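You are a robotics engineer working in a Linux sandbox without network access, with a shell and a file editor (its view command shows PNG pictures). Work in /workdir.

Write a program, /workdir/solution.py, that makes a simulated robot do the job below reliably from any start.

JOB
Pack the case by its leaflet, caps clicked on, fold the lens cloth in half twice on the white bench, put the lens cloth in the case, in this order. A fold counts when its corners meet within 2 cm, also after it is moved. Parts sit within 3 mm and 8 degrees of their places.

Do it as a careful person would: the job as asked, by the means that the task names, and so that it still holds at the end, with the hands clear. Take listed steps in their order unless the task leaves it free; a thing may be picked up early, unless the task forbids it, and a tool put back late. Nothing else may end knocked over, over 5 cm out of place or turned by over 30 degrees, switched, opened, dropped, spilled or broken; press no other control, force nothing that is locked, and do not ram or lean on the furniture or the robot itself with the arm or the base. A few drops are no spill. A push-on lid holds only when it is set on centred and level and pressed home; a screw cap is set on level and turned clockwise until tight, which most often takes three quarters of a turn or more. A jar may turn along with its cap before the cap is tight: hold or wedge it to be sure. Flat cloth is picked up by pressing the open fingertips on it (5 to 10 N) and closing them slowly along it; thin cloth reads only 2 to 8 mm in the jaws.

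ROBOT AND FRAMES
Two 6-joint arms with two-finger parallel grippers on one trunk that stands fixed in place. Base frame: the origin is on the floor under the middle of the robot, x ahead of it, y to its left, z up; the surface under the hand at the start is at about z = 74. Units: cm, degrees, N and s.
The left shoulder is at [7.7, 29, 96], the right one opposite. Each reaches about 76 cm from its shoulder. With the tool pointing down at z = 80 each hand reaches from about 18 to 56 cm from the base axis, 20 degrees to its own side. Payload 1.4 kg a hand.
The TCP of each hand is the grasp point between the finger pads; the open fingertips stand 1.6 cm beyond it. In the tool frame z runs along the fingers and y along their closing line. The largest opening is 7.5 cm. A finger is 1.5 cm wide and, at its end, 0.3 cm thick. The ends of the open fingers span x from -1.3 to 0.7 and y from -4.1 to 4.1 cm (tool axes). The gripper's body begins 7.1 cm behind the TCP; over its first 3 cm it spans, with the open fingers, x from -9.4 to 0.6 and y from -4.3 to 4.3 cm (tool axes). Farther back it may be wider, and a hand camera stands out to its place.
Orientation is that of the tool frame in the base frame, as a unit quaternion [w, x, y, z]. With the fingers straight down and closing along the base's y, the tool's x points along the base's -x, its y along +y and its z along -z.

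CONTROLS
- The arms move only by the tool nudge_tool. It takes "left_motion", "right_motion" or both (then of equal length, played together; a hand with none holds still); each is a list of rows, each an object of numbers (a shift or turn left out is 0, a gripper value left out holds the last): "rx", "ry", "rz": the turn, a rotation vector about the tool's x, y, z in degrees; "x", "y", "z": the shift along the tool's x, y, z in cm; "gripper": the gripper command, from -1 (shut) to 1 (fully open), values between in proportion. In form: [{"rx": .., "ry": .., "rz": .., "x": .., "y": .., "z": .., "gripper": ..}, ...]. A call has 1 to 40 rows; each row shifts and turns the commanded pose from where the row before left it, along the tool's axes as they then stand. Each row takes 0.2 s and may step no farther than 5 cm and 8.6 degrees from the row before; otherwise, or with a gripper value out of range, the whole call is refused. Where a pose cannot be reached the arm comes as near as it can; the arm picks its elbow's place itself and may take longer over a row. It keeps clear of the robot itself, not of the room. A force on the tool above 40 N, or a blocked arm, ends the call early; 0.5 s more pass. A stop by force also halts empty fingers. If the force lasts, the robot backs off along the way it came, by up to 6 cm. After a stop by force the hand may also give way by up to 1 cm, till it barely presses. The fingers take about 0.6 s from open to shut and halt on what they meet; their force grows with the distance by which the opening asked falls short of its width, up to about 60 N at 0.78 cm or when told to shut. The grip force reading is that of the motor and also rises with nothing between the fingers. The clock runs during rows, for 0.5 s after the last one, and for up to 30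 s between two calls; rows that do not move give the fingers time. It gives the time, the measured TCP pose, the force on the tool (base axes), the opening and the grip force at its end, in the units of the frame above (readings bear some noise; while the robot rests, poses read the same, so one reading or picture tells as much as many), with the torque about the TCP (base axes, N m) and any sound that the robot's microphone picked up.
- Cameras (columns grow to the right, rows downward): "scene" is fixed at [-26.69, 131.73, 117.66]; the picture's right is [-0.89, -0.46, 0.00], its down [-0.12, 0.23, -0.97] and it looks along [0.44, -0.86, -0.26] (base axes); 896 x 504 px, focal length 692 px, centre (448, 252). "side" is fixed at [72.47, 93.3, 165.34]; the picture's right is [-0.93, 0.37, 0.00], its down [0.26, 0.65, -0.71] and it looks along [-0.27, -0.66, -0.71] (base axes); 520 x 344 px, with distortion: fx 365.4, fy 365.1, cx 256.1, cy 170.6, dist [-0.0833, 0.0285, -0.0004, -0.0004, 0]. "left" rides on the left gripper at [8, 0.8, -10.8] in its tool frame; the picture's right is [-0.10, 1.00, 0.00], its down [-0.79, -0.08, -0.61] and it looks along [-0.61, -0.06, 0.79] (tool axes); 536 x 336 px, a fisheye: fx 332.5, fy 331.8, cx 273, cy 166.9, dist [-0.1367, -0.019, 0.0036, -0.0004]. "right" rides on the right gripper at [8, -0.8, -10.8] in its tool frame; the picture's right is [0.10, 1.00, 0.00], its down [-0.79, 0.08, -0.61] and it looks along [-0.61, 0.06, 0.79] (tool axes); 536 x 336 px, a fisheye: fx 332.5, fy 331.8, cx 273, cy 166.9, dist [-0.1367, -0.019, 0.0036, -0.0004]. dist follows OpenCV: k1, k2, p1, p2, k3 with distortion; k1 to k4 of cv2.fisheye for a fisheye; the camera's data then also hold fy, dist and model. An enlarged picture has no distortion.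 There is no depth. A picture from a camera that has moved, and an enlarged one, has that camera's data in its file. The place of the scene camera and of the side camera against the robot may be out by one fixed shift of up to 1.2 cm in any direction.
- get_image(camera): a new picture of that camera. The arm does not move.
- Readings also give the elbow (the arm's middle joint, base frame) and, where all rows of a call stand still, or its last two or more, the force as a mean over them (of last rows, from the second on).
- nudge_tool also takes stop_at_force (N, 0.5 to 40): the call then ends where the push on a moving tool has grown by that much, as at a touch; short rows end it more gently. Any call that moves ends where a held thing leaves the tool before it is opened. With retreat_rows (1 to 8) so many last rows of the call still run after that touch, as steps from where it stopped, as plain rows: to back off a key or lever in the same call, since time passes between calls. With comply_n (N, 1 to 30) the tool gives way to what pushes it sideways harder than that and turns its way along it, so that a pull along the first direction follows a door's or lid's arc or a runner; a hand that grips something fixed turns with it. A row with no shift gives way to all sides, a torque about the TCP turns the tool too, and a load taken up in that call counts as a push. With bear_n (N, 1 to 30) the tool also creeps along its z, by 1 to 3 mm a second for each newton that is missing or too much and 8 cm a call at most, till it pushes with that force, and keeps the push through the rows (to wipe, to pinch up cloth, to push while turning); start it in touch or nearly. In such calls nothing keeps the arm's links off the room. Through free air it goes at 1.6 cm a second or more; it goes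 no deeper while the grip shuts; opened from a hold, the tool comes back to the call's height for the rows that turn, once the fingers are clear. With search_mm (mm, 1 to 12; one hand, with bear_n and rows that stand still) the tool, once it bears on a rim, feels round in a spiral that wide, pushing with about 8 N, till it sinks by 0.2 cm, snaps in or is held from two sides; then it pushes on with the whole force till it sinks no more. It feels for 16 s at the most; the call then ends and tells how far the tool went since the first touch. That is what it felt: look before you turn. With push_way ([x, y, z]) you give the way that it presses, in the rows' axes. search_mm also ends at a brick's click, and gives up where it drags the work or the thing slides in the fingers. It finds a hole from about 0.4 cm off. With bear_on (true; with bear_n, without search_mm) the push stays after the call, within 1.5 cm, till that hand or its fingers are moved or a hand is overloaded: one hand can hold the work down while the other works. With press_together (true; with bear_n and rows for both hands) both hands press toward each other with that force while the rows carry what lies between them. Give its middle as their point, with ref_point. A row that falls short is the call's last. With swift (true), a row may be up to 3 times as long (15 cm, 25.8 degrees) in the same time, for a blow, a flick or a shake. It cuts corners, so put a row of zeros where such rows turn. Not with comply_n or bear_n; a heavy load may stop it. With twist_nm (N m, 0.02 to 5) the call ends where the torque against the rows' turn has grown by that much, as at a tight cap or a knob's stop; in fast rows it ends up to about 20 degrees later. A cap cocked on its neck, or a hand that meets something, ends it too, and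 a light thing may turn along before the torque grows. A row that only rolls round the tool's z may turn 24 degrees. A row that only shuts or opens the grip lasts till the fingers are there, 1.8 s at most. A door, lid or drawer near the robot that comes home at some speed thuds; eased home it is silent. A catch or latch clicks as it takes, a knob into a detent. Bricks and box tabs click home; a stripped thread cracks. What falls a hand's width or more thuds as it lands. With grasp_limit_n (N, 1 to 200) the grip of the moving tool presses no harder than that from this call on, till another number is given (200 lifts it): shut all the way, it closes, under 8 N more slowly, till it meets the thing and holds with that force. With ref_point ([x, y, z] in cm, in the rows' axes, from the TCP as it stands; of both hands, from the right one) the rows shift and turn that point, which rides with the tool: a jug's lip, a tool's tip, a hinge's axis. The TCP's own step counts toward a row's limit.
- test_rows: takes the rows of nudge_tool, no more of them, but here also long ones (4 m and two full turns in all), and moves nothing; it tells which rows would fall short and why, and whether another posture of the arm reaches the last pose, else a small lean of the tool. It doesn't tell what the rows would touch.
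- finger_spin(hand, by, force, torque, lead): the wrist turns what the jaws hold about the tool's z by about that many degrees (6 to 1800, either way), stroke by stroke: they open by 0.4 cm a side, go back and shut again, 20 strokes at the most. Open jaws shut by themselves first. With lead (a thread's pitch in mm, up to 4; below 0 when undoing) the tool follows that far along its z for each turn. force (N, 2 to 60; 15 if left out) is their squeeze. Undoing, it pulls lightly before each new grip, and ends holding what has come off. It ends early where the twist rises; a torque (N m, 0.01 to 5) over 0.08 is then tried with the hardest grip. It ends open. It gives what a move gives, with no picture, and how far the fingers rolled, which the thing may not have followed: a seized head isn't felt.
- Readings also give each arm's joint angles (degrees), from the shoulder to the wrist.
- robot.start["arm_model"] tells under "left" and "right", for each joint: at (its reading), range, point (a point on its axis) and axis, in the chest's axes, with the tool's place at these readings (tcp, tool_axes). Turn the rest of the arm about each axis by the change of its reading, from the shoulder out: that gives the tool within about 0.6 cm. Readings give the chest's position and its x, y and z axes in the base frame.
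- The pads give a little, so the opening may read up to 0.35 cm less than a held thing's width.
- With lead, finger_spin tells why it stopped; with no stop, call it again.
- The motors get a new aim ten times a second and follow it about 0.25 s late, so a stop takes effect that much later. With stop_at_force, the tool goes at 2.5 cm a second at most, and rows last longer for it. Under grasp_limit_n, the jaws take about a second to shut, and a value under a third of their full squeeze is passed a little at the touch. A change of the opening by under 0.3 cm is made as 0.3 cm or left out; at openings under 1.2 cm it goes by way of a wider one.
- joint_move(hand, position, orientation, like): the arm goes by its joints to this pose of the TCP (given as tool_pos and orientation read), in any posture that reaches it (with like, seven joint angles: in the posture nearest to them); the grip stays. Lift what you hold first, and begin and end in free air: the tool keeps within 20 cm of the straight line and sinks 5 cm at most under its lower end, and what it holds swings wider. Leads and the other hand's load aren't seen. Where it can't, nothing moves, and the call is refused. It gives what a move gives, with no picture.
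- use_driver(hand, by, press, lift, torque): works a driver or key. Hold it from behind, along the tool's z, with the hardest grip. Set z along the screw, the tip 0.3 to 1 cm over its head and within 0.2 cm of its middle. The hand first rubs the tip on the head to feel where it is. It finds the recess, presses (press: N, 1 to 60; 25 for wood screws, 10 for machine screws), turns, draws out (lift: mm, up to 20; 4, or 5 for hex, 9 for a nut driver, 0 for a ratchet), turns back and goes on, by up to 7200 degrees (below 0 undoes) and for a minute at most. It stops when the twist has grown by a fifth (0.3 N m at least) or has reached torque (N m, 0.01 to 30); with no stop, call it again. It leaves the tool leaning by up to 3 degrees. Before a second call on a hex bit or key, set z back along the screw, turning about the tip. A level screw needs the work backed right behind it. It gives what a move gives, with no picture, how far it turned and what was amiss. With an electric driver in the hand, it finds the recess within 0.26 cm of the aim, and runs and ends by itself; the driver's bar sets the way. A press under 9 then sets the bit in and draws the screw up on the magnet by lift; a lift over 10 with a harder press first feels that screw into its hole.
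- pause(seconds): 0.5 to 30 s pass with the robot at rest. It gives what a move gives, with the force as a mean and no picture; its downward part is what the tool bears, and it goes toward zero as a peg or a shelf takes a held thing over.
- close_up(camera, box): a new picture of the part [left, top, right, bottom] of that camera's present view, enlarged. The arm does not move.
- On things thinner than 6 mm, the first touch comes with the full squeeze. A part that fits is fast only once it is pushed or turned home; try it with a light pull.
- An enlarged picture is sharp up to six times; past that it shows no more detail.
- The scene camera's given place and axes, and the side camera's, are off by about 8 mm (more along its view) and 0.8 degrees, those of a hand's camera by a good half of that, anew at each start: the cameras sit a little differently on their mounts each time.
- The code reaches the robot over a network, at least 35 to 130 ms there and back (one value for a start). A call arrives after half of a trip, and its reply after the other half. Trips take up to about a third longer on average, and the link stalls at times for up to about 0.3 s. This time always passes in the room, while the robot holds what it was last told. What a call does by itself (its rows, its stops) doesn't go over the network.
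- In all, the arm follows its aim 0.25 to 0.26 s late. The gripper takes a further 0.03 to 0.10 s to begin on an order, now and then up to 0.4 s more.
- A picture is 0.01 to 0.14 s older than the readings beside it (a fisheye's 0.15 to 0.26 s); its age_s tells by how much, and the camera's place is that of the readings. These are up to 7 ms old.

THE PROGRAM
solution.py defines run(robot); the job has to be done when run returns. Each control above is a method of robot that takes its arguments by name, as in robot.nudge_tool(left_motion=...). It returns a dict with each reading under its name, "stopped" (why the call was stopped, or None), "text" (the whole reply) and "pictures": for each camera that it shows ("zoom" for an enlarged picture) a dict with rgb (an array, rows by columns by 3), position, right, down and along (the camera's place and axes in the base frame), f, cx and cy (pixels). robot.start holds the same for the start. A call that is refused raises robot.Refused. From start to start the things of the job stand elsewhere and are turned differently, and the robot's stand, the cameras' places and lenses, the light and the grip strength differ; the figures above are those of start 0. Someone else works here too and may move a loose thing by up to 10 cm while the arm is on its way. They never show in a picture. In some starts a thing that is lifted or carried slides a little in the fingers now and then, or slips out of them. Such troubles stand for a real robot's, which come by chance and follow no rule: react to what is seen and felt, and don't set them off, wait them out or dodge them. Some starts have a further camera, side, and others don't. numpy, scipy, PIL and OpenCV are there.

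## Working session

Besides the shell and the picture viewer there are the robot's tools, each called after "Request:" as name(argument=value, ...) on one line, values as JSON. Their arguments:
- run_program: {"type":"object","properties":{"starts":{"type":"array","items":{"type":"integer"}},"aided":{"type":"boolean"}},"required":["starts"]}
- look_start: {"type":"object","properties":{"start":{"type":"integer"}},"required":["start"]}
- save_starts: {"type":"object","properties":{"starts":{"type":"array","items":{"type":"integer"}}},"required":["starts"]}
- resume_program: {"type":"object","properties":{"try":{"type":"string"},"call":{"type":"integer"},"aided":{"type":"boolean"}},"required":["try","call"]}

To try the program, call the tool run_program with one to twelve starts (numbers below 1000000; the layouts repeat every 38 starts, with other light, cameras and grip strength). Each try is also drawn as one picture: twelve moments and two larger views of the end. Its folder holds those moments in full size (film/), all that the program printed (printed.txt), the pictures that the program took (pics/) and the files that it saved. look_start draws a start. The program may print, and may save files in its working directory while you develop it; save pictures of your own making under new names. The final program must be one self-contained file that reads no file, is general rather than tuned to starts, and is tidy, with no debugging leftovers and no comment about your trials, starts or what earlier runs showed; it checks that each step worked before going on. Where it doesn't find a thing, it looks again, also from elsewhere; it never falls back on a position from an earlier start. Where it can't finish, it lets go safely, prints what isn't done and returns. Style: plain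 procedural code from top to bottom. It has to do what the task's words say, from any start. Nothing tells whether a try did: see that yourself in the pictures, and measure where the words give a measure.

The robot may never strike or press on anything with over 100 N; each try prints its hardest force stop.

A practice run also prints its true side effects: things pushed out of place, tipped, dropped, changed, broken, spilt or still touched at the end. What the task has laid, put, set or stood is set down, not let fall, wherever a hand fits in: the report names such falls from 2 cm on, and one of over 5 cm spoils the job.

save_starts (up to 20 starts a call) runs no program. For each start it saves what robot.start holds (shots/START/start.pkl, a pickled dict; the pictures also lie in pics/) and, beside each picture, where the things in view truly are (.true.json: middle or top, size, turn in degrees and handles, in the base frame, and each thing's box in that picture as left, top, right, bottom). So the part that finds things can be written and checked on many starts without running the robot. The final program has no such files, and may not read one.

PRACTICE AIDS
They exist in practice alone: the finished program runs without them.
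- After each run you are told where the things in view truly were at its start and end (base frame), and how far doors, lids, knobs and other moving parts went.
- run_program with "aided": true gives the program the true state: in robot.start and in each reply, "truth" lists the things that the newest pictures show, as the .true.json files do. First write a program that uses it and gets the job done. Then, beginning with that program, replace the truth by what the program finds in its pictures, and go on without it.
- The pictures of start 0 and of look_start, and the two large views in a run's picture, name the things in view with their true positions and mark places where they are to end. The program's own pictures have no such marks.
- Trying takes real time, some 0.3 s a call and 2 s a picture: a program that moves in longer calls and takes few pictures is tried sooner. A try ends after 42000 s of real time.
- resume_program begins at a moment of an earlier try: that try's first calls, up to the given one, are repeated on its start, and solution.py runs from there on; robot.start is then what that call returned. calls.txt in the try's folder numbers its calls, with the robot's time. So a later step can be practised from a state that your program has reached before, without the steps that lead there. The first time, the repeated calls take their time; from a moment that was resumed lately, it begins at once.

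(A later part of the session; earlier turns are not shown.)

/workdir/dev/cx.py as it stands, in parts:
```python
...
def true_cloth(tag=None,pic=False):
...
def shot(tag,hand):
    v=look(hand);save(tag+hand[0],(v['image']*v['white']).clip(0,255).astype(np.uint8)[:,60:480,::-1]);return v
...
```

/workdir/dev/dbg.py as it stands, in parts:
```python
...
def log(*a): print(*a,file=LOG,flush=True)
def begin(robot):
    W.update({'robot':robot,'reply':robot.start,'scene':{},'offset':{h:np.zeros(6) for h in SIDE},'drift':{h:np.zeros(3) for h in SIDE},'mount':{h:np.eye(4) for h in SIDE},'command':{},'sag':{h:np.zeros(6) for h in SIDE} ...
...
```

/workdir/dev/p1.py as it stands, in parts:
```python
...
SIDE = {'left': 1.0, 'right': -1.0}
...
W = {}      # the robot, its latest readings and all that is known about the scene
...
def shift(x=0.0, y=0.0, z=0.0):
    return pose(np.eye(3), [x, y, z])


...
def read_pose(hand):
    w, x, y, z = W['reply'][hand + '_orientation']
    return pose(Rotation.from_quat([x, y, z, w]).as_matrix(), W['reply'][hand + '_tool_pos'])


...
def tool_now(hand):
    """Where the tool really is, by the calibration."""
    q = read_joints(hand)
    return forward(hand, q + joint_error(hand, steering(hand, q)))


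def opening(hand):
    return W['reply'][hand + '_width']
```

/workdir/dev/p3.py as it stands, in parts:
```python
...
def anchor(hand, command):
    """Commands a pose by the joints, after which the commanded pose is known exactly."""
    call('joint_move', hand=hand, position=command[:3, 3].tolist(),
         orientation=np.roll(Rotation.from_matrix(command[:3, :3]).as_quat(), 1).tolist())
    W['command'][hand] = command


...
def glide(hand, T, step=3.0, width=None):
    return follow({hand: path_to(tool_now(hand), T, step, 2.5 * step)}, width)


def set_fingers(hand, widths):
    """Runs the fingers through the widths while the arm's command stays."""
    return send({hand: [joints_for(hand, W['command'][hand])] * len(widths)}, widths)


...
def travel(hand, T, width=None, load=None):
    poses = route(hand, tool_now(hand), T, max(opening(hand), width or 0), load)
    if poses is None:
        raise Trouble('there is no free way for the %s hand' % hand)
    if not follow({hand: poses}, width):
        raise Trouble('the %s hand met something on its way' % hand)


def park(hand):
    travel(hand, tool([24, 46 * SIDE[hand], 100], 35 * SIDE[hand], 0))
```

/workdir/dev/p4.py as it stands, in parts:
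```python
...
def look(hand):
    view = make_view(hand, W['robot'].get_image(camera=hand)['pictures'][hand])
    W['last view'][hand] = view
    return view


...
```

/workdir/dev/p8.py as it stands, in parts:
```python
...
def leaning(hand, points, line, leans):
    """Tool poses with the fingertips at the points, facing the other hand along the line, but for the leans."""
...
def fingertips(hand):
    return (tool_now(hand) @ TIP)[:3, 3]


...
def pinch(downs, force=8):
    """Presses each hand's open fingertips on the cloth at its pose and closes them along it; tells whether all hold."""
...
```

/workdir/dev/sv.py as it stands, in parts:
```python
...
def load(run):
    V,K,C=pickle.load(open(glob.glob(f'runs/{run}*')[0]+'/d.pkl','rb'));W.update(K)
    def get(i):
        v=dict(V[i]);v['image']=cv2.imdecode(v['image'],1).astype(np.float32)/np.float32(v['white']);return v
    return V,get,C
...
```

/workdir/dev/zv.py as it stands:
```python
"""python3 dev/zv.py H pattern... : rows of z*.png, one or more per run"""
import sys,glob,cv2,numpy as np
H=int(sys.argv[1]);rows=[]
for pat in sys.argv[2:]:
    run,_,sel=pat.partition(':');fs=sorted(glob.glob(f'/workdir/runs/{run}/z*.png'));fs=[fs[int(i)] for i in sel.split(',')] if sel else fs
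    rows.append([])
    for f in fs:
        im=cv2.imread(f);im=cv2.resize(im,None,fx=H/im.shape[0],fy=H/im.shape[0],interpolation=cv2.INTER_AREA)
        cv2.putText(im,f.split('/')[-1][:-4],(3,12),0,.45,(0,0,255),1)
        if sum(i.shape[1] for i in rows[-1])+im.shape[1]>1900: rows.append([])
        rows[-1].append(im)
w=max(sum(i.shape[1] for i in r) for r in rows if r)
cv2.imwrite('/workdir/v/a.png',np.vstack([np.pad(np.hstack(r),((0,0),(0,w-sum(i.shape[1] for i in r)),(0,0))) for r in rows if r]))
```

Request:
run_program(starts=[23,14,11,8], aided=true)

```text
start 23: the program ran to its end; ended at 256 s after 133 calls; force stops 0; side effects: none; picture: runs/026_start23/film.png
truly, at the start (base frame, cm): polish tin middle [35.1, -39.2, 75.6], turned 99.0 degrees; eye loupe middle [44.4, -17.0, 75.8], turned 0.0 degrees; lens brush middle [43.0, -9.6, 77.8], turned -24.0 degrees; dust blower middle [37.4, -20.7, 78.6], turned -95.0 degrees; swab tube middle [32.8, -27.6, 77.5], turned -59.0 degrees; lens cleaner middle [43.8, -31.3, 78.1], turned 73.0 degrees; cleaner cap middle [41.1, 3.3, 75.3], turned -56.0 degrees; swab cap middle [33.9, 7.1, 74.7], turned -25.0 degrees; polish cap middle [33.4, -12.1, 74.6], turned 20.0 degrees; lens cloth middle [51.1, 27.5, 74.0], its own corners [[40.8, 45.5, 74.1], [33.4, 18.4, 74.1], [60.6, 10.4, 74.1], [68.1, 37.5, 74.1]], 100% lying open; white bench top [64.0, 3.5, 74.0], turned -90.0 degrees; case top [58.0, -20.9, 74.5], turned -90.0 degrees; blue case middle [58.0, -14.5, 75.2], turned -90.0 degrees
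truly, at the end (base frame, cm): polish tin middle [35.1, -39.2, 75.6], turned 99.0 degrees; eye loupe middle [44.4, -17.0, 75.8], turned 0.0 degrees; lens brush middle [43.0, -9.6, 77.8], turned -24.0 degrees; dust blower middle [37.4, -20.7, 78.6], turned -95.0 degrees; swab tube middle [32.8, -27.6, 77.5], turned -59.0 degrees; lens cleaner middle [43.8, -31.3, 78.1], turned 73.0 degrees; cleaner cap middle [41.1, 3.3, 75.3], turned -56.0 degrees; swab cap middle [33.3, 7.1, 74.7], turned -12.0 degrees; polish cap middle [33.4, -12.1, 74.6], turned 20.0 degrees; lens cloth middle [38.5, 21.7, 74.7], its own corners [[49.6, 23.6, 74.1], [40.9, 30.0, 74.1], [43.6, 12.3, 74.1], [44.2, 10.9, 74.1]], 37% lying open; white bench top [64.0, 3.5, 74.0], turned -90.0 degrees; case top [58.0, -20.9, 74.5], turned -90.0 degrees; blue case middle [58.0, -14.5, 75.2], turned -90.0 degrees

start 14: the program ran to its end; ended at 351 s after 172 calls; force stops 0; side effects: none; picture: runs/026_start14/film.png
truly, at the start (base frame, cm): polish tin middle [41.4, -38.1, 75.6], turned -83.0 degrees; eye loupe middle [48.7, -14.3, 75.8], turned -99.0 degrees; lens brush middle [47.9, -7.1, 77.8], turned -152.0 degrees; dust blower middle [57.4, -45.2, 78.6], turned 39.0 degrees; swab tube middle [49.5, -30.1, 77.5], turned 164.0 degrees; lens cleaner middle [42.0, -27.0, 78.1], turned -85.0 degrees; cleaner cap middle [38.3, 5.8, 75.3], turned 114.0 degrees; swab cap middle [45.7, 2.6, 74.7], turned -108.0 degrees; polish cap middle [39.2, -13.2, 74.6], turned -110.0 degrees; lens cloth middle [58.0, 28.8, 74.0], its own corners [[45.1, 44.9, 74.1], [41.9, 17.0, 74.1], [70.0, 13.3, 74.1], [73.3, 41.2, 74.1]], 100% lying open; white bench top [69.0, 3.5,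 74.0], turned -90.0 degrees; case top [63.0, -20.9, 74.5], turned -90.0 degrees; blue case middle [63.0, -14.5, 75.2], turned -90.0 degrees
truly, at the end (base frame, cm): polish tin middle [41.4, -38.1, 75.6], turned -83.0 degrees; eye loupe middle [48.7, -14.3, 75.8], turned -99.0 degrees; lens brush middle [47.9, -7.1, 77.8], turned -152.0 degrees; dust blower middle [57.4, -45.2, 78.6], turned 39.0 degrees; swab tube middle [49.5, -30.1, 77.5], turned 164.0 degrees; lens cleaner middle [42.0, -27.0, 78.1], turned -85.0 degrees; cleaner cap middle [38.3, 5.8, 75.3], turned 114.0 degrees; swab cap middle [45.7, 2.6, 74.7], turned -108.0 degrees; polish cap middle [39.2, -13.2, 74.6], turned -110.0 degrees; lens cloth middle [46.0, 21.0, 74.7], its own corners [[57.1, 28.8, 74.1], [53.5, 24.7, 74.1], [46.8, 7.9, 74.1], [50.8, 9.9, 74.1]], 39% lying open; white bench top [69.0, 3.5, 74.0], turned -90.0 degrees; case top [63.0, -20.9, 74.5], turned -90.0 degrees; blue case middle [63.0, -14.5, 75.2], turned -90.0 degrees

start 11: the program ran to its end; ended at 298 s after 144 calls; force stops 0; side effects: ck cloth is still touched; picture: runs/026_start11/film.png
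truly, at the start (base frame, cm): polish tin middle [38.0, -22.0, 75.6], turned -149.0 degrees; eye loupe middle [39.4, -46.9, 75.8], turned -65.0 degrees; lens brush middle [28.4, -19.5, 77.8], turned 173.0 degrees; dust blower middle [30.0, -39.6, 78.6], turned -156.0 degrees; swab tube middle [38.0, -32.6, 77.5], turned -173.0 degrees; lens cleaner middle [34.2, -14.1, 78.1], turned 105.0 degrees; cleaner cap middle [33.0, -5.1, 75.3], turned 153.0 degrees; swab cap middle [38.8, -6.2, 74.7], turned -56.0 degrees; polish cap middle [29.2, -28.3, 74.6], turned 79.0 degrees; lens cloth middle [51.2, 20.3, 74.0], its own corners [[39.4, 37.3, 74.1], [34.4, 9.7, 74.1], [62.2, 4.1, 74.1], [67.3, 31.7, 74.1]], 100% lying open; white bench top [59.0, -6.5, 74.0], turned -90.0 degrees; case top [53.0, -30.9, 74.5], turned -90.0 degrees; blue case middle [53.0, -24.5, 75.2], turned -90.0 degrees
truly, at the end (base frame, cm): polish tin middle [38.0, -22.0, 75.6], turned -149.0 degrees; eye loupe middle [39.4, -46.9, 75.8], turned -65.0 degrees; lens brush middle [28.4, -19.5, 77.8], turned 173.0 degrees; dust blower middle [30.0, -39.6, 78.6], turned -156.0 degrees; swab tube middle [38.0, -32.6, 77.5], turned -173.0 degrees; lens cleaner middle [34.2, -14.1, 78.1], turned 105.0 degrees; cleaner cap middle [33.0, -5.1, 75.3], turned 153.0 degrees; swab cap middle [38.3, -6.3, 74.7], turned -44.0 degrees; polish cap middle [29.2, -28.3, 74.6], turned 79.0 degrees; lens cloth middle [42.0, 11.5, 74.3], its own corners [[54.7, 19.5, 74.1], [34.5, 2.7, 74.1], [33.0, -2.7, 74.1], [58.0, 8.3, 74.1]], 62% lying open; white bench top [59.0, -6.5, 74.0], turned -90.0 degrees; case top [53.0, -30.9, 74.5], turned -90.0 degrees; blue case middle [53.0, -24.5, 75.2], turned -90.0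 degrees; leaflet middle [78.4, -24.5, 87.3], turned -92.0 degrees
FAILED aise Trouble('the hands did not get the cloth')
<run_path>.Trouble: the hands did not get the cloth

start 8: the program ran to its end; ended at 322 s after 152 calls; force stops 0; side effects: ck cloth is still touched; picture: runs/026_start8/film.png
truly, at the start (base frame, cm): polish tin middle [41.1, -10.8, 75.6], turned -3.0 degrees; eye loupe middle [34.8, -17.7, 75.8], turned 104.0 degrees; lens brush middle [42.3, -1.6, 77.8], turned 65.0 degrees; dust blower middle [47.3, -39.2, 78.6], turned 63.0 degrees; swab tube middle [33.3, -25.3, 77.5], turned -130.0 degrees; lens cleaner middle [42.4, -24.7, 78.1], turned -38.0 degrees; cleaner cap middle [41.7, 9.1, 75.3], turned -91.0 degrees; swab cap middle [32.6, 3.0, 74.7], turned 162.0 degrees; polish cap middle [43.9, -18.2, 74.6], turned 85.0 degrees; lens cloth middle [54.9, 33.3, 74.0], its own corners [[37.9, 45.0, 74.1], [43.1, 17.3, 74.1], [71.0, 22.0, 74.1], [65.9, 49.7, 74.1]], 100% lying open; white bench top [64.0, 8.5, 74.0], turned -90.0 degrees; case top [58.0, -15.9, 74.5], turned -90.0 degrees; blue case middle [58.0, -9.5, 75.2], turned -90.0 degrees
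truly, at the end (base frame, cm): polish tin middle [41.1, -10.8, 75.6], turned -3.0 degrees; eye loupe middle [34.8, -17.7, 75.8], turned 104.0 degrees; lens brush middle [42.3, -1.6, 77.8], turned 65.0 degrees; dust blower middle [47.3, -39.2, 78.6], turned 63.0 degrees; swab tube middle [33.3, -25.3, 77.5], turned -130.0 degrees; lens cleaner middle [42.4, -24.7, 78.1], turned -38.0 degrees; cleaner cap middle [41.7, 9.1, 75.3], turned -91.0 degrees; swab cap middle [32.6, 3.0, 74.7], turned 162.0 degrees; polish cap middle [43.9, -18.2, 74.6], turned 85.0 degrees; lens cloth middle [48.3, 22.9, 74.3], its own corners [[59.1, 17.4, 74.1], [32.1, 23.2, 74.1], [40.4, 10.7, 74.3], [62.8, 15.0, 74.1]], 59% lying open; white bench top [64.0, 8.5, 74.0], turned -90.0 degrees; case top [58.0, -15.9, 74.5], turned -90.0 degrees; blue case middle [58.0, -9.5, 75.2], turned -90.0 degrees; leaflet middle [82.6, 0.2, 87.3], turned -95.0 degrees
FAILED aise Trouble('the hands did not get the cloth')
<run_path>.Trouble: the hands did not get the cloth
```

```bash
cd /workdir; for s in 23 14 11 8; do echo "== $s"; grep -v -e '   fit' -e settle runs/026_start$s/log.txt | cut -c1-220; done; python3 dev/zv.py 200 026_start23 026_start14
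```

```text
== 23
front -28.33958614345709
look rect [50.28 27.64] [74.9  28.3  28.02] 4
cost 0.5151214572397917
   offsets left [0.15 0.39 0.17]
   offsets right [  nan  0.14 -0.02]
pinched [[42.7, 45.4, 74.1], [35.0, 18.3, 74.1], [58.8, 10.8, 74.1], [66.3, 37.9, 74.1]] open 0.92 top 75.5 gaps [24.8 28.2 25.  28.1]
   tips [53.47 40.23 73.54] [46.73 15.52 74.19] 0.19 0.17
2 [[51.7, 41.0, 77.3], [49.1, 13.1, 76.5], [51.4, 12.5, 76.5], [52.4, 40.1, 77.7]] open 0.14 top 91.0 gaps [ 1.2 28.   2.4 27.6]
   tips [49.72 38.67 89.07] [49.57 13.49 89.1 ] 0.19 0.17
5 [[43.9, 40.7, 74.1], [44.2, 12.5, 74.1], [44.5, 11.5, 74.2], [44.8, 39.7, 74.1]] open 0.51 top 77.0 gaps [ 1.3 28.2  1.  28.2]
   tips [31.43 38.58 75.15] [31.84 13.32 75.62] 0.19 0.17
open [[44.0, 40.7, 74.1], [44.2, 12.5, 74.1], [44.6, 11.6, 74.1], [44.8, 39.7, 74.1]] open 0.56 top 75.5 gaps [ 1.3 28.2  1.  28.1]
   tips [28.52 38.7  81.16] [28.65 13.48 81.31] 1.97 1.97
look rect [37.05 25.62] [180.72  13.96  28.17] 2
cost inf
slide to [44.83 18.  ] 90
look rect [44.97 17.85] [95.38 14.18 28.39] 3
cost 0.35017681222509167
   offsets left [ nan 0.34 0.91]
   offsets right [  nan  0.31 -0.7 ]
pinched [[60.7, 14.8, 74.1], [33.6, 11.0, 74.1], [34.0, 10.0, 74.2], [58.6, 12.7, 74.1]] open 0.48 top 77.7 gaps [ 3.  27.4  1.1 24.7]
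   tips [43.93 23.66 73.49] [45.97 12.35 74.41] 0.17 0.17
2 [[50.1, 21.4, 74.1], [45.0, 27.3, 74.1], [49.9, 12.7, 77.1], [50.1, 11.6, 77.5]] open 0.13 top 91.2 gaps [10.4  7.8 15.7  1.2]
   tips [49.83 23.54 89.21] [49.76 12.51 89.54] 0.17 0.17
5 [[49.6, 23.6, 74.1], [40.9, 30.0, 74.1], [43.6, 12.3, 74.1], [44.2, 11.0, 74.1]] open 0.35 top 77.1 gaps [13.7 10.8 17.9  1.4]
   tips [31.27 23.48 75.11] [31.56 12.3  75.15] 0.17 0.17
open [[49.6, 23.6, 74.1], [40.9, 30.0, 74.1], [43.6, 12.3, 74.1], [44.2, 10.9, 74.1]] open 0.37 top 76.8 gaps [13.8 10.8 17.9  1.5]
   tips [28.83 23.69 80.92] [28.54 12.15 80.73] 1.97 1.97
end rect [38.62 21.71] [92.29 21.87 18.47] 3
end [[49.6, 23.6, 74.1], [40.9, 30.0, 74.1], [43.6, 12.3, 74.1], [44.2, 10.9, 74.1]] open 0.37 top 76.8 gaps [13.8 10.8 17.9  1.5]
== 14
front -28.37060124754756
look rect [57.39 28.98] [84.02 29.38 28.03] 3
cost 14.402042864563697
slide to [52.02 24.  ] 80
look rect [54.54 26.42] [87.3  28.89 28.  ] 3
cost 10.700466369115613
slide to [52. 24.] 80
look rect [54.14 25.88] [86.67 28.3  27.91] 2
cost 4.8783429809604355
slide to [51.96 24.  ] 80
   offsets left [-1.69  0.31 -0.38]
   offsets right [ 1.42  2.66 -2.53]
pinched [[43.3, 40.9, 74.1], [40.9, 12.8, 74.1], [65.3, 11.6, 74.1], [66.9, 39.7, 74.1]] open 0.88 top 75.7 gaps [23.6 28.2 24.4 28.1]
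   tips [54.41 38.32 73.69] [51.83 11.8  74.08] 0.14 0.17
2 [[55.6, 38.2, 76.2], [54.8, 10.1, 78.3], [56.1, 11.9, 75.1], [55.5, 39.9, 77.0]] open 0.1 top 90.4 gaps [ 1.9 28.2  3.9 28.1]
   tips [54.5  37.16 88.57] [54.9  10.75 88.78] 0.14 0.17
5 [[50.6, 38.3, 74.1], [48.5, 10.2, 74.1], [51.5, 11.9, 74.1], [49.8, 40.0, 74.1]] open 0.53 top 76.0 gaps [ 1.9 28.2  3.4 28.2]
   tips [37.02 37.1  75.41] [37.13 11.06 75.13] 0.14 0.17
open [[50.6, 38.3, 74.1], [48.6, 10.2, 74.1], [51.5, 11.9, 74.1], [49.9, 40.0, 74.1]] open 0.54 top 75.8 gaps [ 1.8 28.2  3.4 28.1]
   tips [33.74 37.03 80.81] [34.4  11.31 80.13] 2.02 1.97
look rect [43.72 25.18] [177.22  14.65  28.59] 3
cost inf
slide to [51.29 16.  ] 80
look rect [52.5  16.25] [90.  14.5 28.5] 3
cost 0.9818643145031652
   offsets left [ nan 0.16 1.48]
   offsets right [-0.63 -0.11  0.03]
pinched [[66.3, 11.2, 74.1], [38.5, 12.1, 74.1], [42.1, 7.6, 74.1], [66.1, 11.0, 74.1]] open 0.49 top 76.4 gaps [ 0.3 27.8  5.8 24.2]
   tips [51.72 22.11 73.7 ] [52.59  9.68 74.35] 0.17 0.19
2 [[56.2, 22.6, 74.1], [51.5, 23.5, 74.1], [53.6, 6.9, 79.4], [55.4, 9.4, 76.6]] open 0.15 top 91.6 gaps [13.5  4.8 17.6  4.2]
   tips [57.2  20.75 89.16] [54.88  8.77 89.9 ] 0.17 0.17
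5 [[57.0, 28.9, 74.1], [53.5, 24.7, 74.1], [46.8, 7.9, 74.1], [50.8, 9.9, 74.1]] open 0.38 top 77.0 gaps [20.   5.5 18.1  4.5]
   tips [38.79 23.78 75.06] [37.17 11.97 75.71] 0.17 0.17
open [[57.1, 28.8, 74.1], [53.5, 24.7, 74.1], [46.8, 7.9, 74.1], [50.8, 9.9, 74.1]] open 0.39 top 76.4 gaps [19.9  5.5 18.1  4.5]
   tips [35.41 24.29 80.56] [34.67 12.81 81.71] 2.01 2.01
end rect [45.15 21.03] [164.74  14.87  23.84] 4
end [[57.1, 28.8, 74.1], [53.5, 24.7, 74.1], [46.8, 7.9, 74.1], [50.8, 9.9, 74.1]] open 0.39 top 76.4 gaps [19.9  5.5 18.1  4.5]
== 11
front -28.38866466400419
look rect [51.81 20.94] [77.59 28.49 28.59] 4
cost 0.23144067631446721
   offsets left [0.02 0.27 0.68]
   offsets right [-0.37 -0.92  0.34]
pinched [[41.6, 37.2, 74.1], [35.7, 9.7, 74.1], [60.3, 4.4, 74.1], [65.5, 32.1, 74.1]] open 0.91 top 75.4 gaps [24.4 28.1 25.2 28.2]
   tips [54.35 33.89 73.66] [48.37  8.29 74.51] 0.19 0.15
2 [[45.0, 28.0, 77.2], [42.9, -0.1, 77.0], [43.0, 0.0, 76.7], [46.3, 27.8, 78.0]] open 0.12 top 91.1 gaps [ 1.5 28.2  0.3 28. ]
   tips [45.71 27.04 89.59] [45.25  1.13 89.51] 0.19 0.15
   ! 66 None right hand out of reach, approached as far as the arm can: row 2 (row 2: the arm would meet the robot's body; short by 0.8 cm and 0.0 degrees)
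5 [[38.9, 27.9, 74.1], [40.4, -0.2, 74.1], [40.9, -0.2, 74.1], [39.3, 27.7, 74.1]] open 0.46 top 78.8 gaps [ 0.4 28.1  0.5 27.9]
   tips [30.08 26.83 77.52] [30.03  0.71 77.53] 0.19 0.15
open [[38.9, 27.9, 74.1], [40.4, -0.2, 74.1], [40.9, -0.2, 74.2], [39.2, 27.7, 74.1]] open 0.52 top 76.1 gaps [ 0.4 28.1  0.5 28. ]
   tips [30.17 25.52 87.74] [32.74  0.78 87.64] 1.98 1.95
look rect [34.09 13.99] [181.71  13.48  28.24] 2
cost inf
slide to [40.37 12.  ] 90
look rect [40.07 12.76] [168.41  20.05  30.11] 4
cost inf
slide to [41.31 12.  ] 90
look rect [43.52 10.61] [115.56  18.75  28.84] 4
cost 0.0693915245241298
   offsets left [ 0.68 -0.25  0.35]
   ! 118 None right hand out of reach, approached as far as the arm can: row 27 (row 27: joint 4 at its end (1 is at the shoulder); short by 1.0 cm and 4.0 degrees)
   ! 119 None right hand out of reach, approached as far as the arm can: row 3 (row 3: joint 4 at its end (1 is at the shoulder); short by 0.6 cm and 3.0 degrees)
   offsets right [-0.67 -1.12   nan]
Traceback (most recent call last):
  File "solution.py", line 1546, in run
    P=fold(P)
  File "solution.py", line 1453, in fold
    leans = take_midline(piece)
  File "solution.py", line 1428, in take_midline
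    raise Trouble('the hands did not get the cloth')
<run_path>.Trouble: the hands did not get the cloth

== 8
front -28.308947163594496
look rect [54.01 32.94] [97.31 27.55 28.95] 4
cost inf
slide to [45.48 28.  ] 90
look rect [50.   29.91] [99.37 28.   29.11] 4
cost 12.839498846419882
slide to [45.56 28.  ] 90
look rect [48.95 29.1 ] [97.84 28.05 29.05] 2
cost 2.4558695253448484
slide to [45.53 28.  ] 90
   offsets left [-0.79  2.32 -1.26]
   offsets right [nan nan nan]
pinched [[35.6, 41.2, 74.1], [39.7, 13.4, 74.1], [63.4, 17.6, 74.1], [58.7, 45.3, 74.1]] open 0.88 top 76.0 gaps [23.5 28.1 24.1 28.1]
   tips [46.94 41.42 73.8 ] [45.74 15.02 74.02] 0.18 0.16
2 [[50.2, 40.2, 77.7], [47.4, 14.3, 83.8], [52.2, 19.2, 74.1], [55.8, 44.1, 79.8]] open 0.14 top 91.3 gaps [ 7.1 26.8 11.9 25.8]
   tips [50.22 40.98 89.66] [50.28 15.07 89.68] 0.18 0.16
5 [[44.0, 40.1, 74.1], [38.6, 12.5, 74.1], [50.0, 18.1, 74.1], [43.8, 45.5, 74.1]] open 0.6 top 76.9 gaps [ 5.4 28.1 12.7 28.1]
   tips [31.96 40.95 75.33] [32.18 14.9  75.28] 0.18 0.16
open [[44.0, 40.2, 74.1], [38.5, 12.6, 74.1], [50.0, 18.2, 74.1], [43.9, 45.5, 74.1]] open 0.63 top 76.1 gaps [ 5.3 28.1 12.8 28. ]
   tips [29.02 40.93 81.36] [29.51 14.81 80.83] 1.98 1.96
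look rect [39.38 28.88] [180.    17.25  31.25] 2
cost inf
slide to [47.62 24.  ] 80
look rect [40.07 28.14] [178.89  18.23  29.39] 4
cost inf
slide to [46.7 24. ] 80
look rect [38.67 29.44] [184.4   18.42  30.14] 4
cost inf
slide to [47.07 24.  ] 80
   offsets left [ nan  nan 1.29]
   offsets right [ nan  nan 1.54]
Traceback (most recent call last):
  File "solution.py", line 1546, in run
    P=fold(P)
  File "solution.py", line 1453, in fold
    leans = take_midline(piece)
  File "solution.py", line 1428, in take_midline
    raise Trouble('the hands did not get the cloth')
<run_path>.Trouble: the hands did not get the cloth
```

View /workdir/v/a.png

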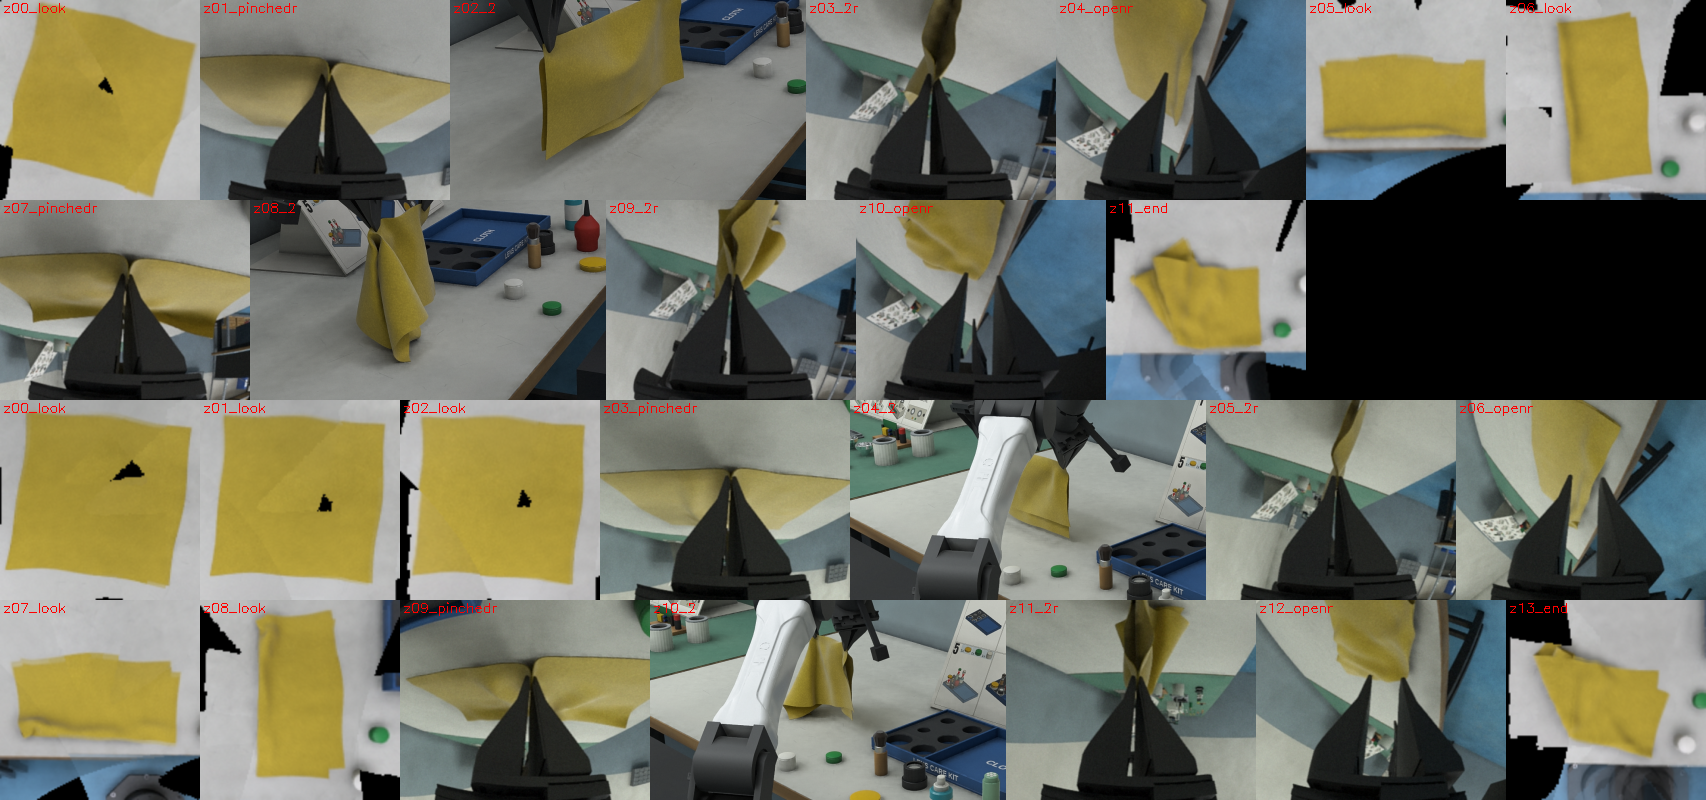

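```bash
cd /workdir; python3 dev/zv.py 200 026_start11 026_start8; awk 'NR>60 && NR<112' runs/026_start23/calls.txt | cut -c1-90 | grep -n -i -e image -e bear | head -40; head -3 runs/026_start23/calls.txt
```

```text
4:64 128.4 s get_image
6:66 128.7 s get_image
10:70 135.9 s get_image
14:74 140.6 s get_image
15:75 140.7 s get_image
18:78 153.6 s get_image
20:80 155.6 s get_image
27:87 174.7 s get_image
29:89 179.3 s get_image
31:91 188.2 s get_image
34:94 193.4 s get_image
37:97 201.3 s get_image
49:109 218.8 s get_image
50:110 218.9 s get_image
1 1.0 s joint_move
2 2.0 s joint_move
3 4.7 s nudge_tool
```

View /workdir/v/a.png

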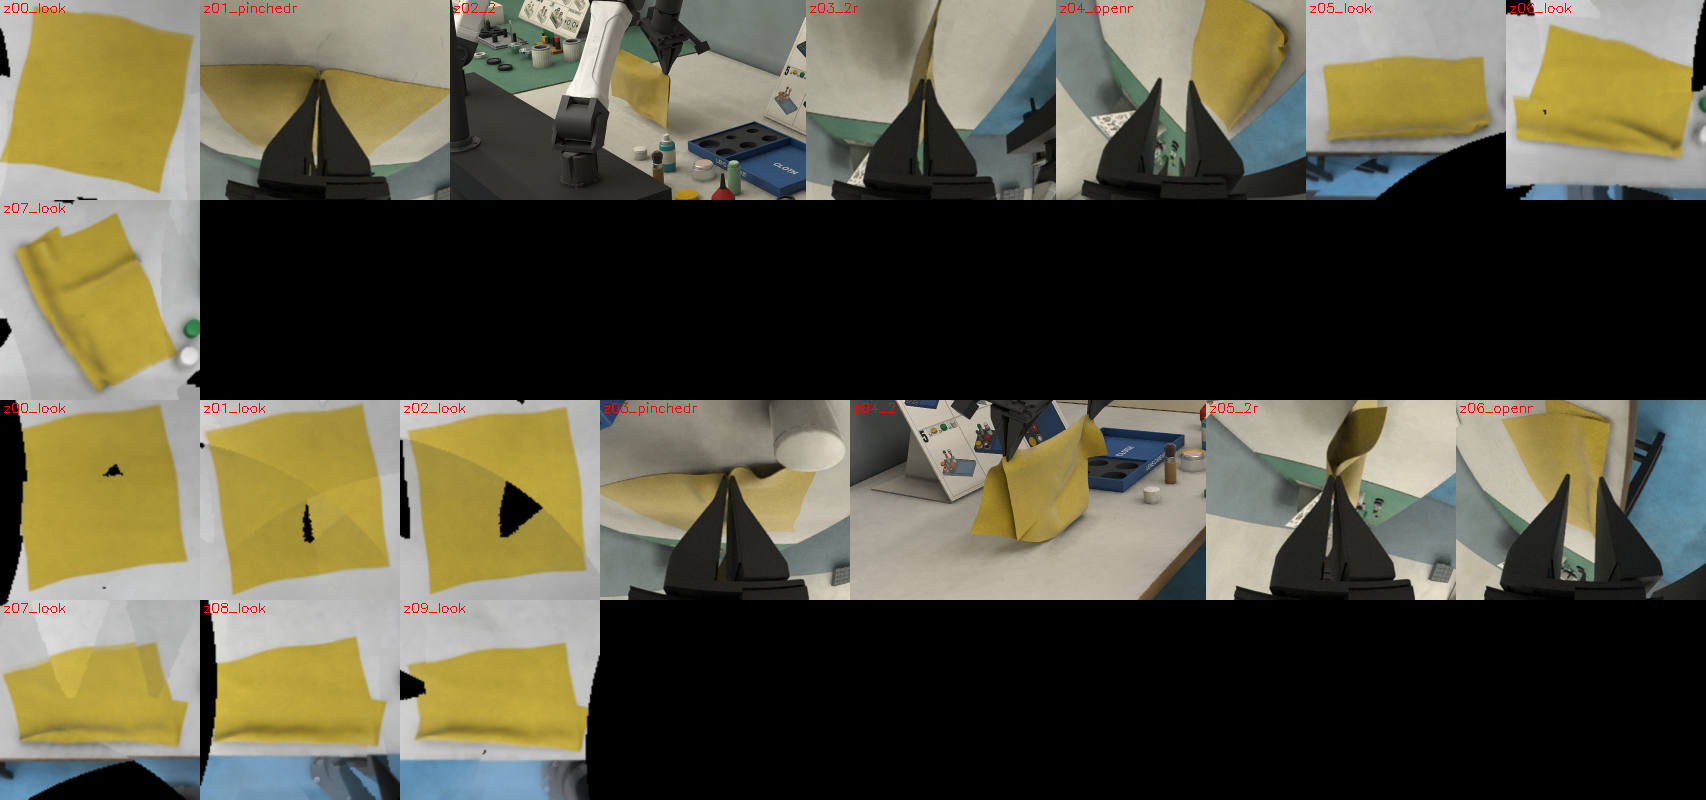

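```bash
cd /workdir/dev; cat > rx.py <<'EOF'
def resume(robot,run):
    begin(robot);_,S,_=pickle.load(open(f'/workdir/runs/{run}/d.pkl','rb'));W.update(S);W['front']=W['scene']['case'][0,3]-28.3
    for h in SIDE: anchor(h,read_pose(h))
    for h in SIDE:
        if opening(h)>7: W['open view'][h]=look(h)
def state(tag,hands=SIDE,pic=False):
    true_cloth(tag,pic);log('   tips',*[fingertips(h) for h in hands],*[opening(h) for h in hands],*[np.array(W['reply'][h+'_wrist_force']) for h in hands])
EOF
cat > x10.py <<'EOF'
def note(tag): pass
def run(robot):
    global PINCH
    resume(robot,'026_start23')
    try:
        park('left');state('0')
        for PINCH,force,x in ((4.2,8,46),(7.0,14,46)):
            down=leaning('right',np.array([x,16.5,74]),90,(0,15,0))[0]
            travel('right',shift(z=5)@down,PINCH)
            pinch({'right':down},force);state('pinched %g'%PINCH,['right']);shot('p','right')
            glide('right',shift(z=4)@tool_now('right'),1);state('up',['right'],True);shot('u','right')
            glide('right',shift(z=-3.5)@tool_now('right'),1)
            set_fingers('right',[PINCH]*3);glide('right',shift(z=5)@tool_now('right'),1);state('rel',['right'])
    except Exception: log(traceback.format_exc());print('FAILED',traceback.format_exc()[-100:])
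EOF
./mk.sh p1.py p2.py p3.py p4.py p5.py p6.py p7.py p8.py dbg.py cx.py rx.py x10.py; cat mk.sh; sed -n 88,93p ../runs/026_start23/calls.txt
```

```text
#!/bin/bash
cd /workdir/dev; cat "$@" > /workdir/solution.py; python3 -m py_compile /workdir/solution.py
88 179.2 s nudge_tool
89 179.3 s get_image
90 188.1 s nudge_tool
91 188.2 s get_image
92 192.3 s nudge_tool
93 193.3 s nudge_tool
```

Request:
resume_program(try="026_start23", call=90, aided=true)

```text
start 23: the program ran to its end; ended at 196 s after 5 calls; force stops 0; side effects: none; picture: runs/027_start23/film.png
truly, at the start (base frame, cm): polish tin middle [35.1, -39.2, 75.6], turned 99.0 degrees; eye loupe middle [44.4, -17.0, 75.8], turned 0.0 degrees; lens brush middle [43.0, -9.6, 77.8], turned -24.0 degrees; dust blower middle [37.4, -20.7, 78.6], turned -95.0 degrees; swab tube middle [32.8, -27.6, 77.5], turned -59.0 degrees; lens cleaner middle [43.8, -31.3, 78.1], turned 73.0 degrees; cleaner cap middle [41.1, 3.3, 75.3], turned -56.0 degrees; swab cap middle [33.9, 7.1, 74.7], turned -25.0 degrees; polish cap middle [33.4, -12.1, 74.6], turned 20.0 degrees; lens cloth middle [51.1, 27.5, 74.0], its own corners [[40.8, 45.5, 74.1], [33.4, 18.4, 74.1], [60.6, 10.4, 74.1], [68.1, 37.5, 74.1]], 100% lying open; white bench top [64.0, 3.5, 74.0], turned -90.0 degrees; case top [58.0, -20.9, 74.5], turned -90.0 degrees; blue case middle [58.0, -14.5, 75.2], turned -90.0 degrees
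truly, at the end (base frame, cm): polish tin middle [35.1, -39.2, 75.6], turned 99.0 degrees; eye loupe middle [44.4, -17.0, 75.8], turned 0.0 degrees; lens brush middle [43.0, -9.6, 77.8], turned -24.0 degrees; dust blower middle [37.4, -20.7, 78.6], turned -95.0 degrees; swab tube middle [32.8, -27.6, 77.5], turned -59.0 degrees; lens cleaner middle [43.8, -31.3, 78.1], turned 73.0 degrees; cleaner cap middle [41.1, 3.3, 75.3], turned -56.0 degrees; swab cap middle [33.3, 7.1, 74.7], turned -12.0 degrees; polish cap middle [33.4, -12.1, 74.6], turned 20.0 degrees; lens cloth middle [45.7, 18.5, 74.2], its own corners [[60.9, 13.6, 74.1], [33.4, 10.5, 74.1], [32.5, 10.0, 74.1], [60.0, 12.7, 74.1]], 55% lying open; white bench top [64.0, 3.5, 74.0], turned -90.0 degrees; case top [58.0, -20.9, 74.5], turned -90.0 degrees
FAILED is no free way for the %s hand' % hand)
<run_path>.Trouble: there is no free way for the right hand
```

```bash
cd /workdir/dev; cat > x10.py <<'EOF'
def note(tag): pass
def run(robot):
    global PINCH
    resume(robot,'026_start23');h='left'
    try:
        state('0')
        for PINCH,force,x in ((4.2,8,46),(7.0,14,46)):
            down=leaning(h,np.array([x,15.5,74]),90,(0,5,0))[0]
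            travel(h,shift(z=5)@down,PINCH)
            pinch({h:down},force);state('pinched %g'%PINCH,[h]);shot('p',h)
            glide(h,shift(z=5)@tool_now(h),1);state('up',[h],True);shot('u',h)
            glide(h,shift(z=-4.5)@tool_now(h),1)
            set_fingers(h,[PINCH]*3);glide(h,shift(z=5)@tool_now(h),1);state('rel',[h])
    except Exception: log(traceback.format_exc());print('FAILED',traceback.format_exc()[-100:])
EOF
./mk.sh p1.py p2.py p3.py p4.py p5.py p6.py p7.py p8.py dbg.py cx.py rx.py x10.py
```

```text
(no output)
```

Request:
resume_program(try="026_start23", call=90, aided=true)

```text
start 23: the program ran to its end; ended at 234 s after 36 calls; force stops 0; side effects: none; picture: runs/028_start23/film.png
truly, at the start (base frame, cm): polish tin middle [35.1, -39.2, 75.6], turned 99.0 degrees; eye loupe middle [44.4, -17.0, 75.8], turned 0.0 degrees; lens brush middle [43.0, -9.6, 77.8], turned -24.0 degrees; dust blower middle [37.4, -20.7, 78.6], turned -95.0 degrees; swab tube middle [32.8, -27.6, 77.5], turned -59.0 degrees; lens cleaner middle [43.8, -31.3, 78.1], turned 73.0 degrees; cleaner cap middle [41.1, 3.3, 75.3], turned -56.0 degrees; swab cap middle [33.9, 7.1, 74.7], turned -25.0 degrees; polish cap middle [33.4, -12.1, 74.6], turned 20.0 degrees; lens cloth middle [51.1, 27.5, 74.0], its own corners [[40.8, 45.5, 74.1], [33.4, 18.4, 74.1], [60.6, 10.4, 74.1], [68.1, 37.5, 74.1]], 100% lying open; white bench top [64.0, 3.5, 74.0], turned -90.0 degrees; case top [58.0, -20.9, 74.5], turned -90.0 degrees; blue case middle [58.0, -14.5, 75.2], turned -90.0 degrees
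truly, at the end (base frame, cm): polish tin middle [35.1, -39.2, 75.6], turned 99.0 degrees; eye loupe middle [44.4, -17.0, 75.8], turned 0.0 degrees; lens brush middle [43.0, -9.6, 77.8], turned -24.0 degrees; dust blower middle [37.4, -20.7, 78.6], turned -95.0 degrees; swab tube middle [32.8, -27.6, 77.5], turned -59.0 degrees; lens cleaner middle [43.8, -31.3, 78.1], turned 73.0 degrees; cleaner cap middle [41.1, 3.3, 75.3], turned -56.0 degrees; swab cap middle [33.3, 7.1, 74.7], turned -12.0 degrees; polish cap middle [33.4, -12.1, 74.6], turned 20.0 degrees; lens cloth middle [46.3, 17.4, 74.8], its own corners [[57.0, 12.6, 74.1], [40.0, 9.1, 74.1], [41.5, 7.1, 74.1], [54.2, 11.2, 74.1]], 37% lying open; white bench top [64.0, 3.5, 74.0], turned -90.0 degrees; case top [58.0, -20.9, 74.5], turned -90.0 degrees; blue case middle [58.0, -14.5, 75.2], turned -90.0 degrees
```

```bash
cd /workdir; r=$(ls runs | tail -1); grep -v -e '   fit' -e settle runs/$r/log.txt | cut -c1-220; python3 dev/zv.py 250 $r
```

```text
0 [[60.9, 13.6, 74.1], [33.4, 10.5, 74.1], [32.5, 10.0, 74.1], [60.0, 12.7, 74.1]] open 0.55 top 75.5 gaps [ 1.3 27.7  1.  27.6]
   tips [38.06 19.49 90.64] [ 23.18 -45.41  98.35] 7.5 1.97 [-0.4  0.5 -0.2] [0.4 0.4 0. ]
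pinched 4.2 [[59.1, 12.0, 74.1], [35.4, 9.8, 74.1], [34.9, 9.0, 74.2], [57.9, 11.2, 74.1]] open 0.5 top 77.0 gaps [ 1.4 23.8  0.9 23.1]
   tips [45.87 15.26 73.83] 0.76 [ 3.5 -1.3  1.5]
up [[59.0, 12.0, 74.1], [35.3, 9.8, 74.1], [36.5, 7.8, 74.1], [55.3, 9.9, 74.1]] open 0.48 top 81.1 gaps [ 4.3 23.8  2.3 18.9]
   tips [45.7  15.39 78.38] 0.69 [-0.4  0.5 -2.4]
rel [[59.4, 12.1, 74.1], [35.3, 9.9, 74.1], [36.2, 7.8, 74.1], [56.5, 10.1, 74.1]] open 0.5 top 77.6 gaps [ 3.5 24.2  2.3 20.4]
   tips [45.34 15.56 78.66] 4.2 [ 1.1  0.  -3.1]
pinched 7 [[56.8, 11.5, 74.1], [37.7, 9.9, 74.1], [39.3, 8.0, 74.1], [53.6, 10.1, 74.1]] open 0.39 top 79.3 gaps [ 3.5 19.2  2.5 14.5]
   tips [45.53 15.45 73.69] 0.27 [-1.8  0.3  2.5]
up [[55.4, 12.6, 74.1], [40.3, 9.3, 74.1], [42.5, 7.6, 74.1], [52.2, 10.8, 74.1]] open 0.33 top 83.7 gaps [ 3.7 15.5  2.8 10.2]
   tips [45.35 15.51 78.3 ] 0.27 [ 0.4  0.1 -2.7]
rel [[57.0, 12.6, 74.1], [40.0, 9.1, 74.1], [41.5, 7.1, 74.1], [54.2, 11.2, 74.1]] open 0.37 top 78.6 gaps [ 3.1 17.4  2.5 13.3]
   tips [44.81 15.81 78.54] 6.97 [ 0.7 -0.5 -3.6]
```

View /workdir/v/a.png

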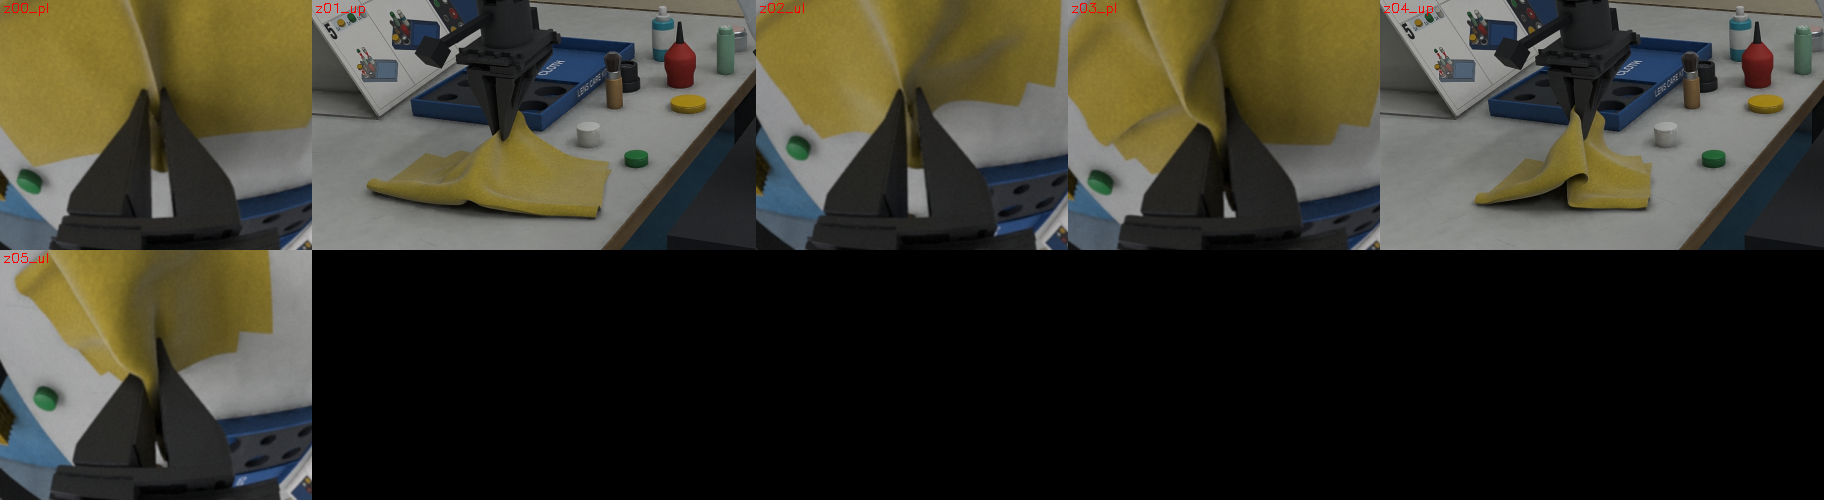

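```bash
cd /workdir/dev; cat > x10.py <<'EOF'
def note(tag): pass
def run(robot):
    global PINCH
    resume(robot,'026_start23');h='left'
    try:
        PINCH=6.0
        at=lambda x,z,roll=0: leaning(h,np.array([x,17.6,74+z]),95,(0,5,roll))[0]
        travel(h,at(46.4,5),PINCH)
        pinch({h:at(46.4,0)},10);state('pinched %g'%PINCH,[h]);shot('p',h)
        for k in range(2):
            glide(h,at(46.4,16),1.5);state('up',[h],True);shot('u',h)
            glide(h,at(52,15.5),1.5);glide(h,at(44,10,15),1.5);state('mid',[h],True)
            glide(h,at(38,4.5,30),1.5);glide(h,at(34,1.2,45),1.5);state('laid',[h],True);shot('l',h)
        set_fingers(h,[1.5,2,2]);glide(h,shift(-3,0,.8)@tool_now(h),1);glide(h,shift(z=6)@tool_now(h),1);state('rel',[h],True)
    except Exception: log(traceback.format_exc());print('FAILED',traceback.format_exc()[-100:])
EOF
./mk.sh p1.py p2.py p3.py p4.py p5.py p6.py p7.py p8.py dbg.py cx.py rx.py x10.py
cat > /workdir/dev/last.sh <<'EOF'
#!/bin/bash
cd /workdir; r=$(ls runs | tail -1); grep -v -e '   fit' -e settle runs/$r/log.txt | cut -c1-200; python3 dev/zv.py ${1:-220} $r
EOF
chmod +x last.sh
```

```text
(no output)
```

Request:
resume_program(try="026_start23", call=90, aided=true)

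```text
start 23: the program ran to its end; ended at 232 s after 42 calls; force stops 0; side effects: none; picture: runs/029_start23/film.png
truly, at the start (base frame, cm): polish tin middle [35.1, -39.2, 75.6], turned 99.0 degrees; eye loupe middle [44.4, -17.0, 75.8], turned 0.0 degrees; lens brush middle [43.0, -9.6, 77.8], turned -24.0 degrees; dust blower middle [37.4, -20.7, 78.6], turned -95.0 degrees; swab tube middle [32.8, -27.6, 77.5], turned -59.0 degrees; lens cleaner middle [43.8, -31.3, 78.1], turned 73.0 degrees; cleaner cap middle [41.1, 3.3, 75.3], turned -56.0 degrees; swab cap middle [33.9, 7.1, 74.7], turned -25.0 degrees; polish cap middle [33.4, -12.1, 74.6], turned 20.0 degrees; lens cloth middle [51.1, 27.5, 74.0], its own corners [[40.8, 45.5, 74.1], [33.4, 18.4, 74.1], [60.6, 10.4, 74.1], [68.1, 37.5, 74.1]], 100% lying open; white bench top [64.0, 3.5, 74.0], turned -90.0 degrees; case top [58.0, -20.9, 74.5], turned -90.0 degrees; blue case middle [58.0, -14.5, 75.2], turned -90.0 degrees
truly, at the end (base frame, cm): polish tin middle [35.1, -39.2, 75.6], turned 99.0 degrees; eye loupe middle [44.4, -17.0, 75.8], turned 0.0 degrees; lens brush middle [43.0, -9.6, 77.8], turned -24.0 degrees; dust blower middle [37.4, -20.7, 78.6], turned -95.0 degrees; swab tube middle [32.8, -27.6, 77.5], turned -59.0 degrees; lens cleaner middle [43.8, -31.3, 78.1], turned 73.0 degrees; cleaner cap middle [41.1, 3.3, 75.3], turned -56.0 degrees; swab cap middle [33.3, 7.1, 74.7], turned -12.0 degrees; polish cap middle [33.4, -12.1, 74.6], turned 20.0 degrees; lens cloth middle [39.4, 18.5, 74.4], its own corners [[45.6, 12.3, 74.3], [45.4, 10.5, 74.1], [45.1, 10.1, 74.1], [44.3, 11.5, 74.3]], 29% lying open; white bench top [64.0, 3.5, 74.0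], turned -90.0 degrees; case top [58.0, -20.9, 74.5], turned -90.0 degrees; blue case middle [58.0, -14.5, 75.2], turned -90.0 degrees
```

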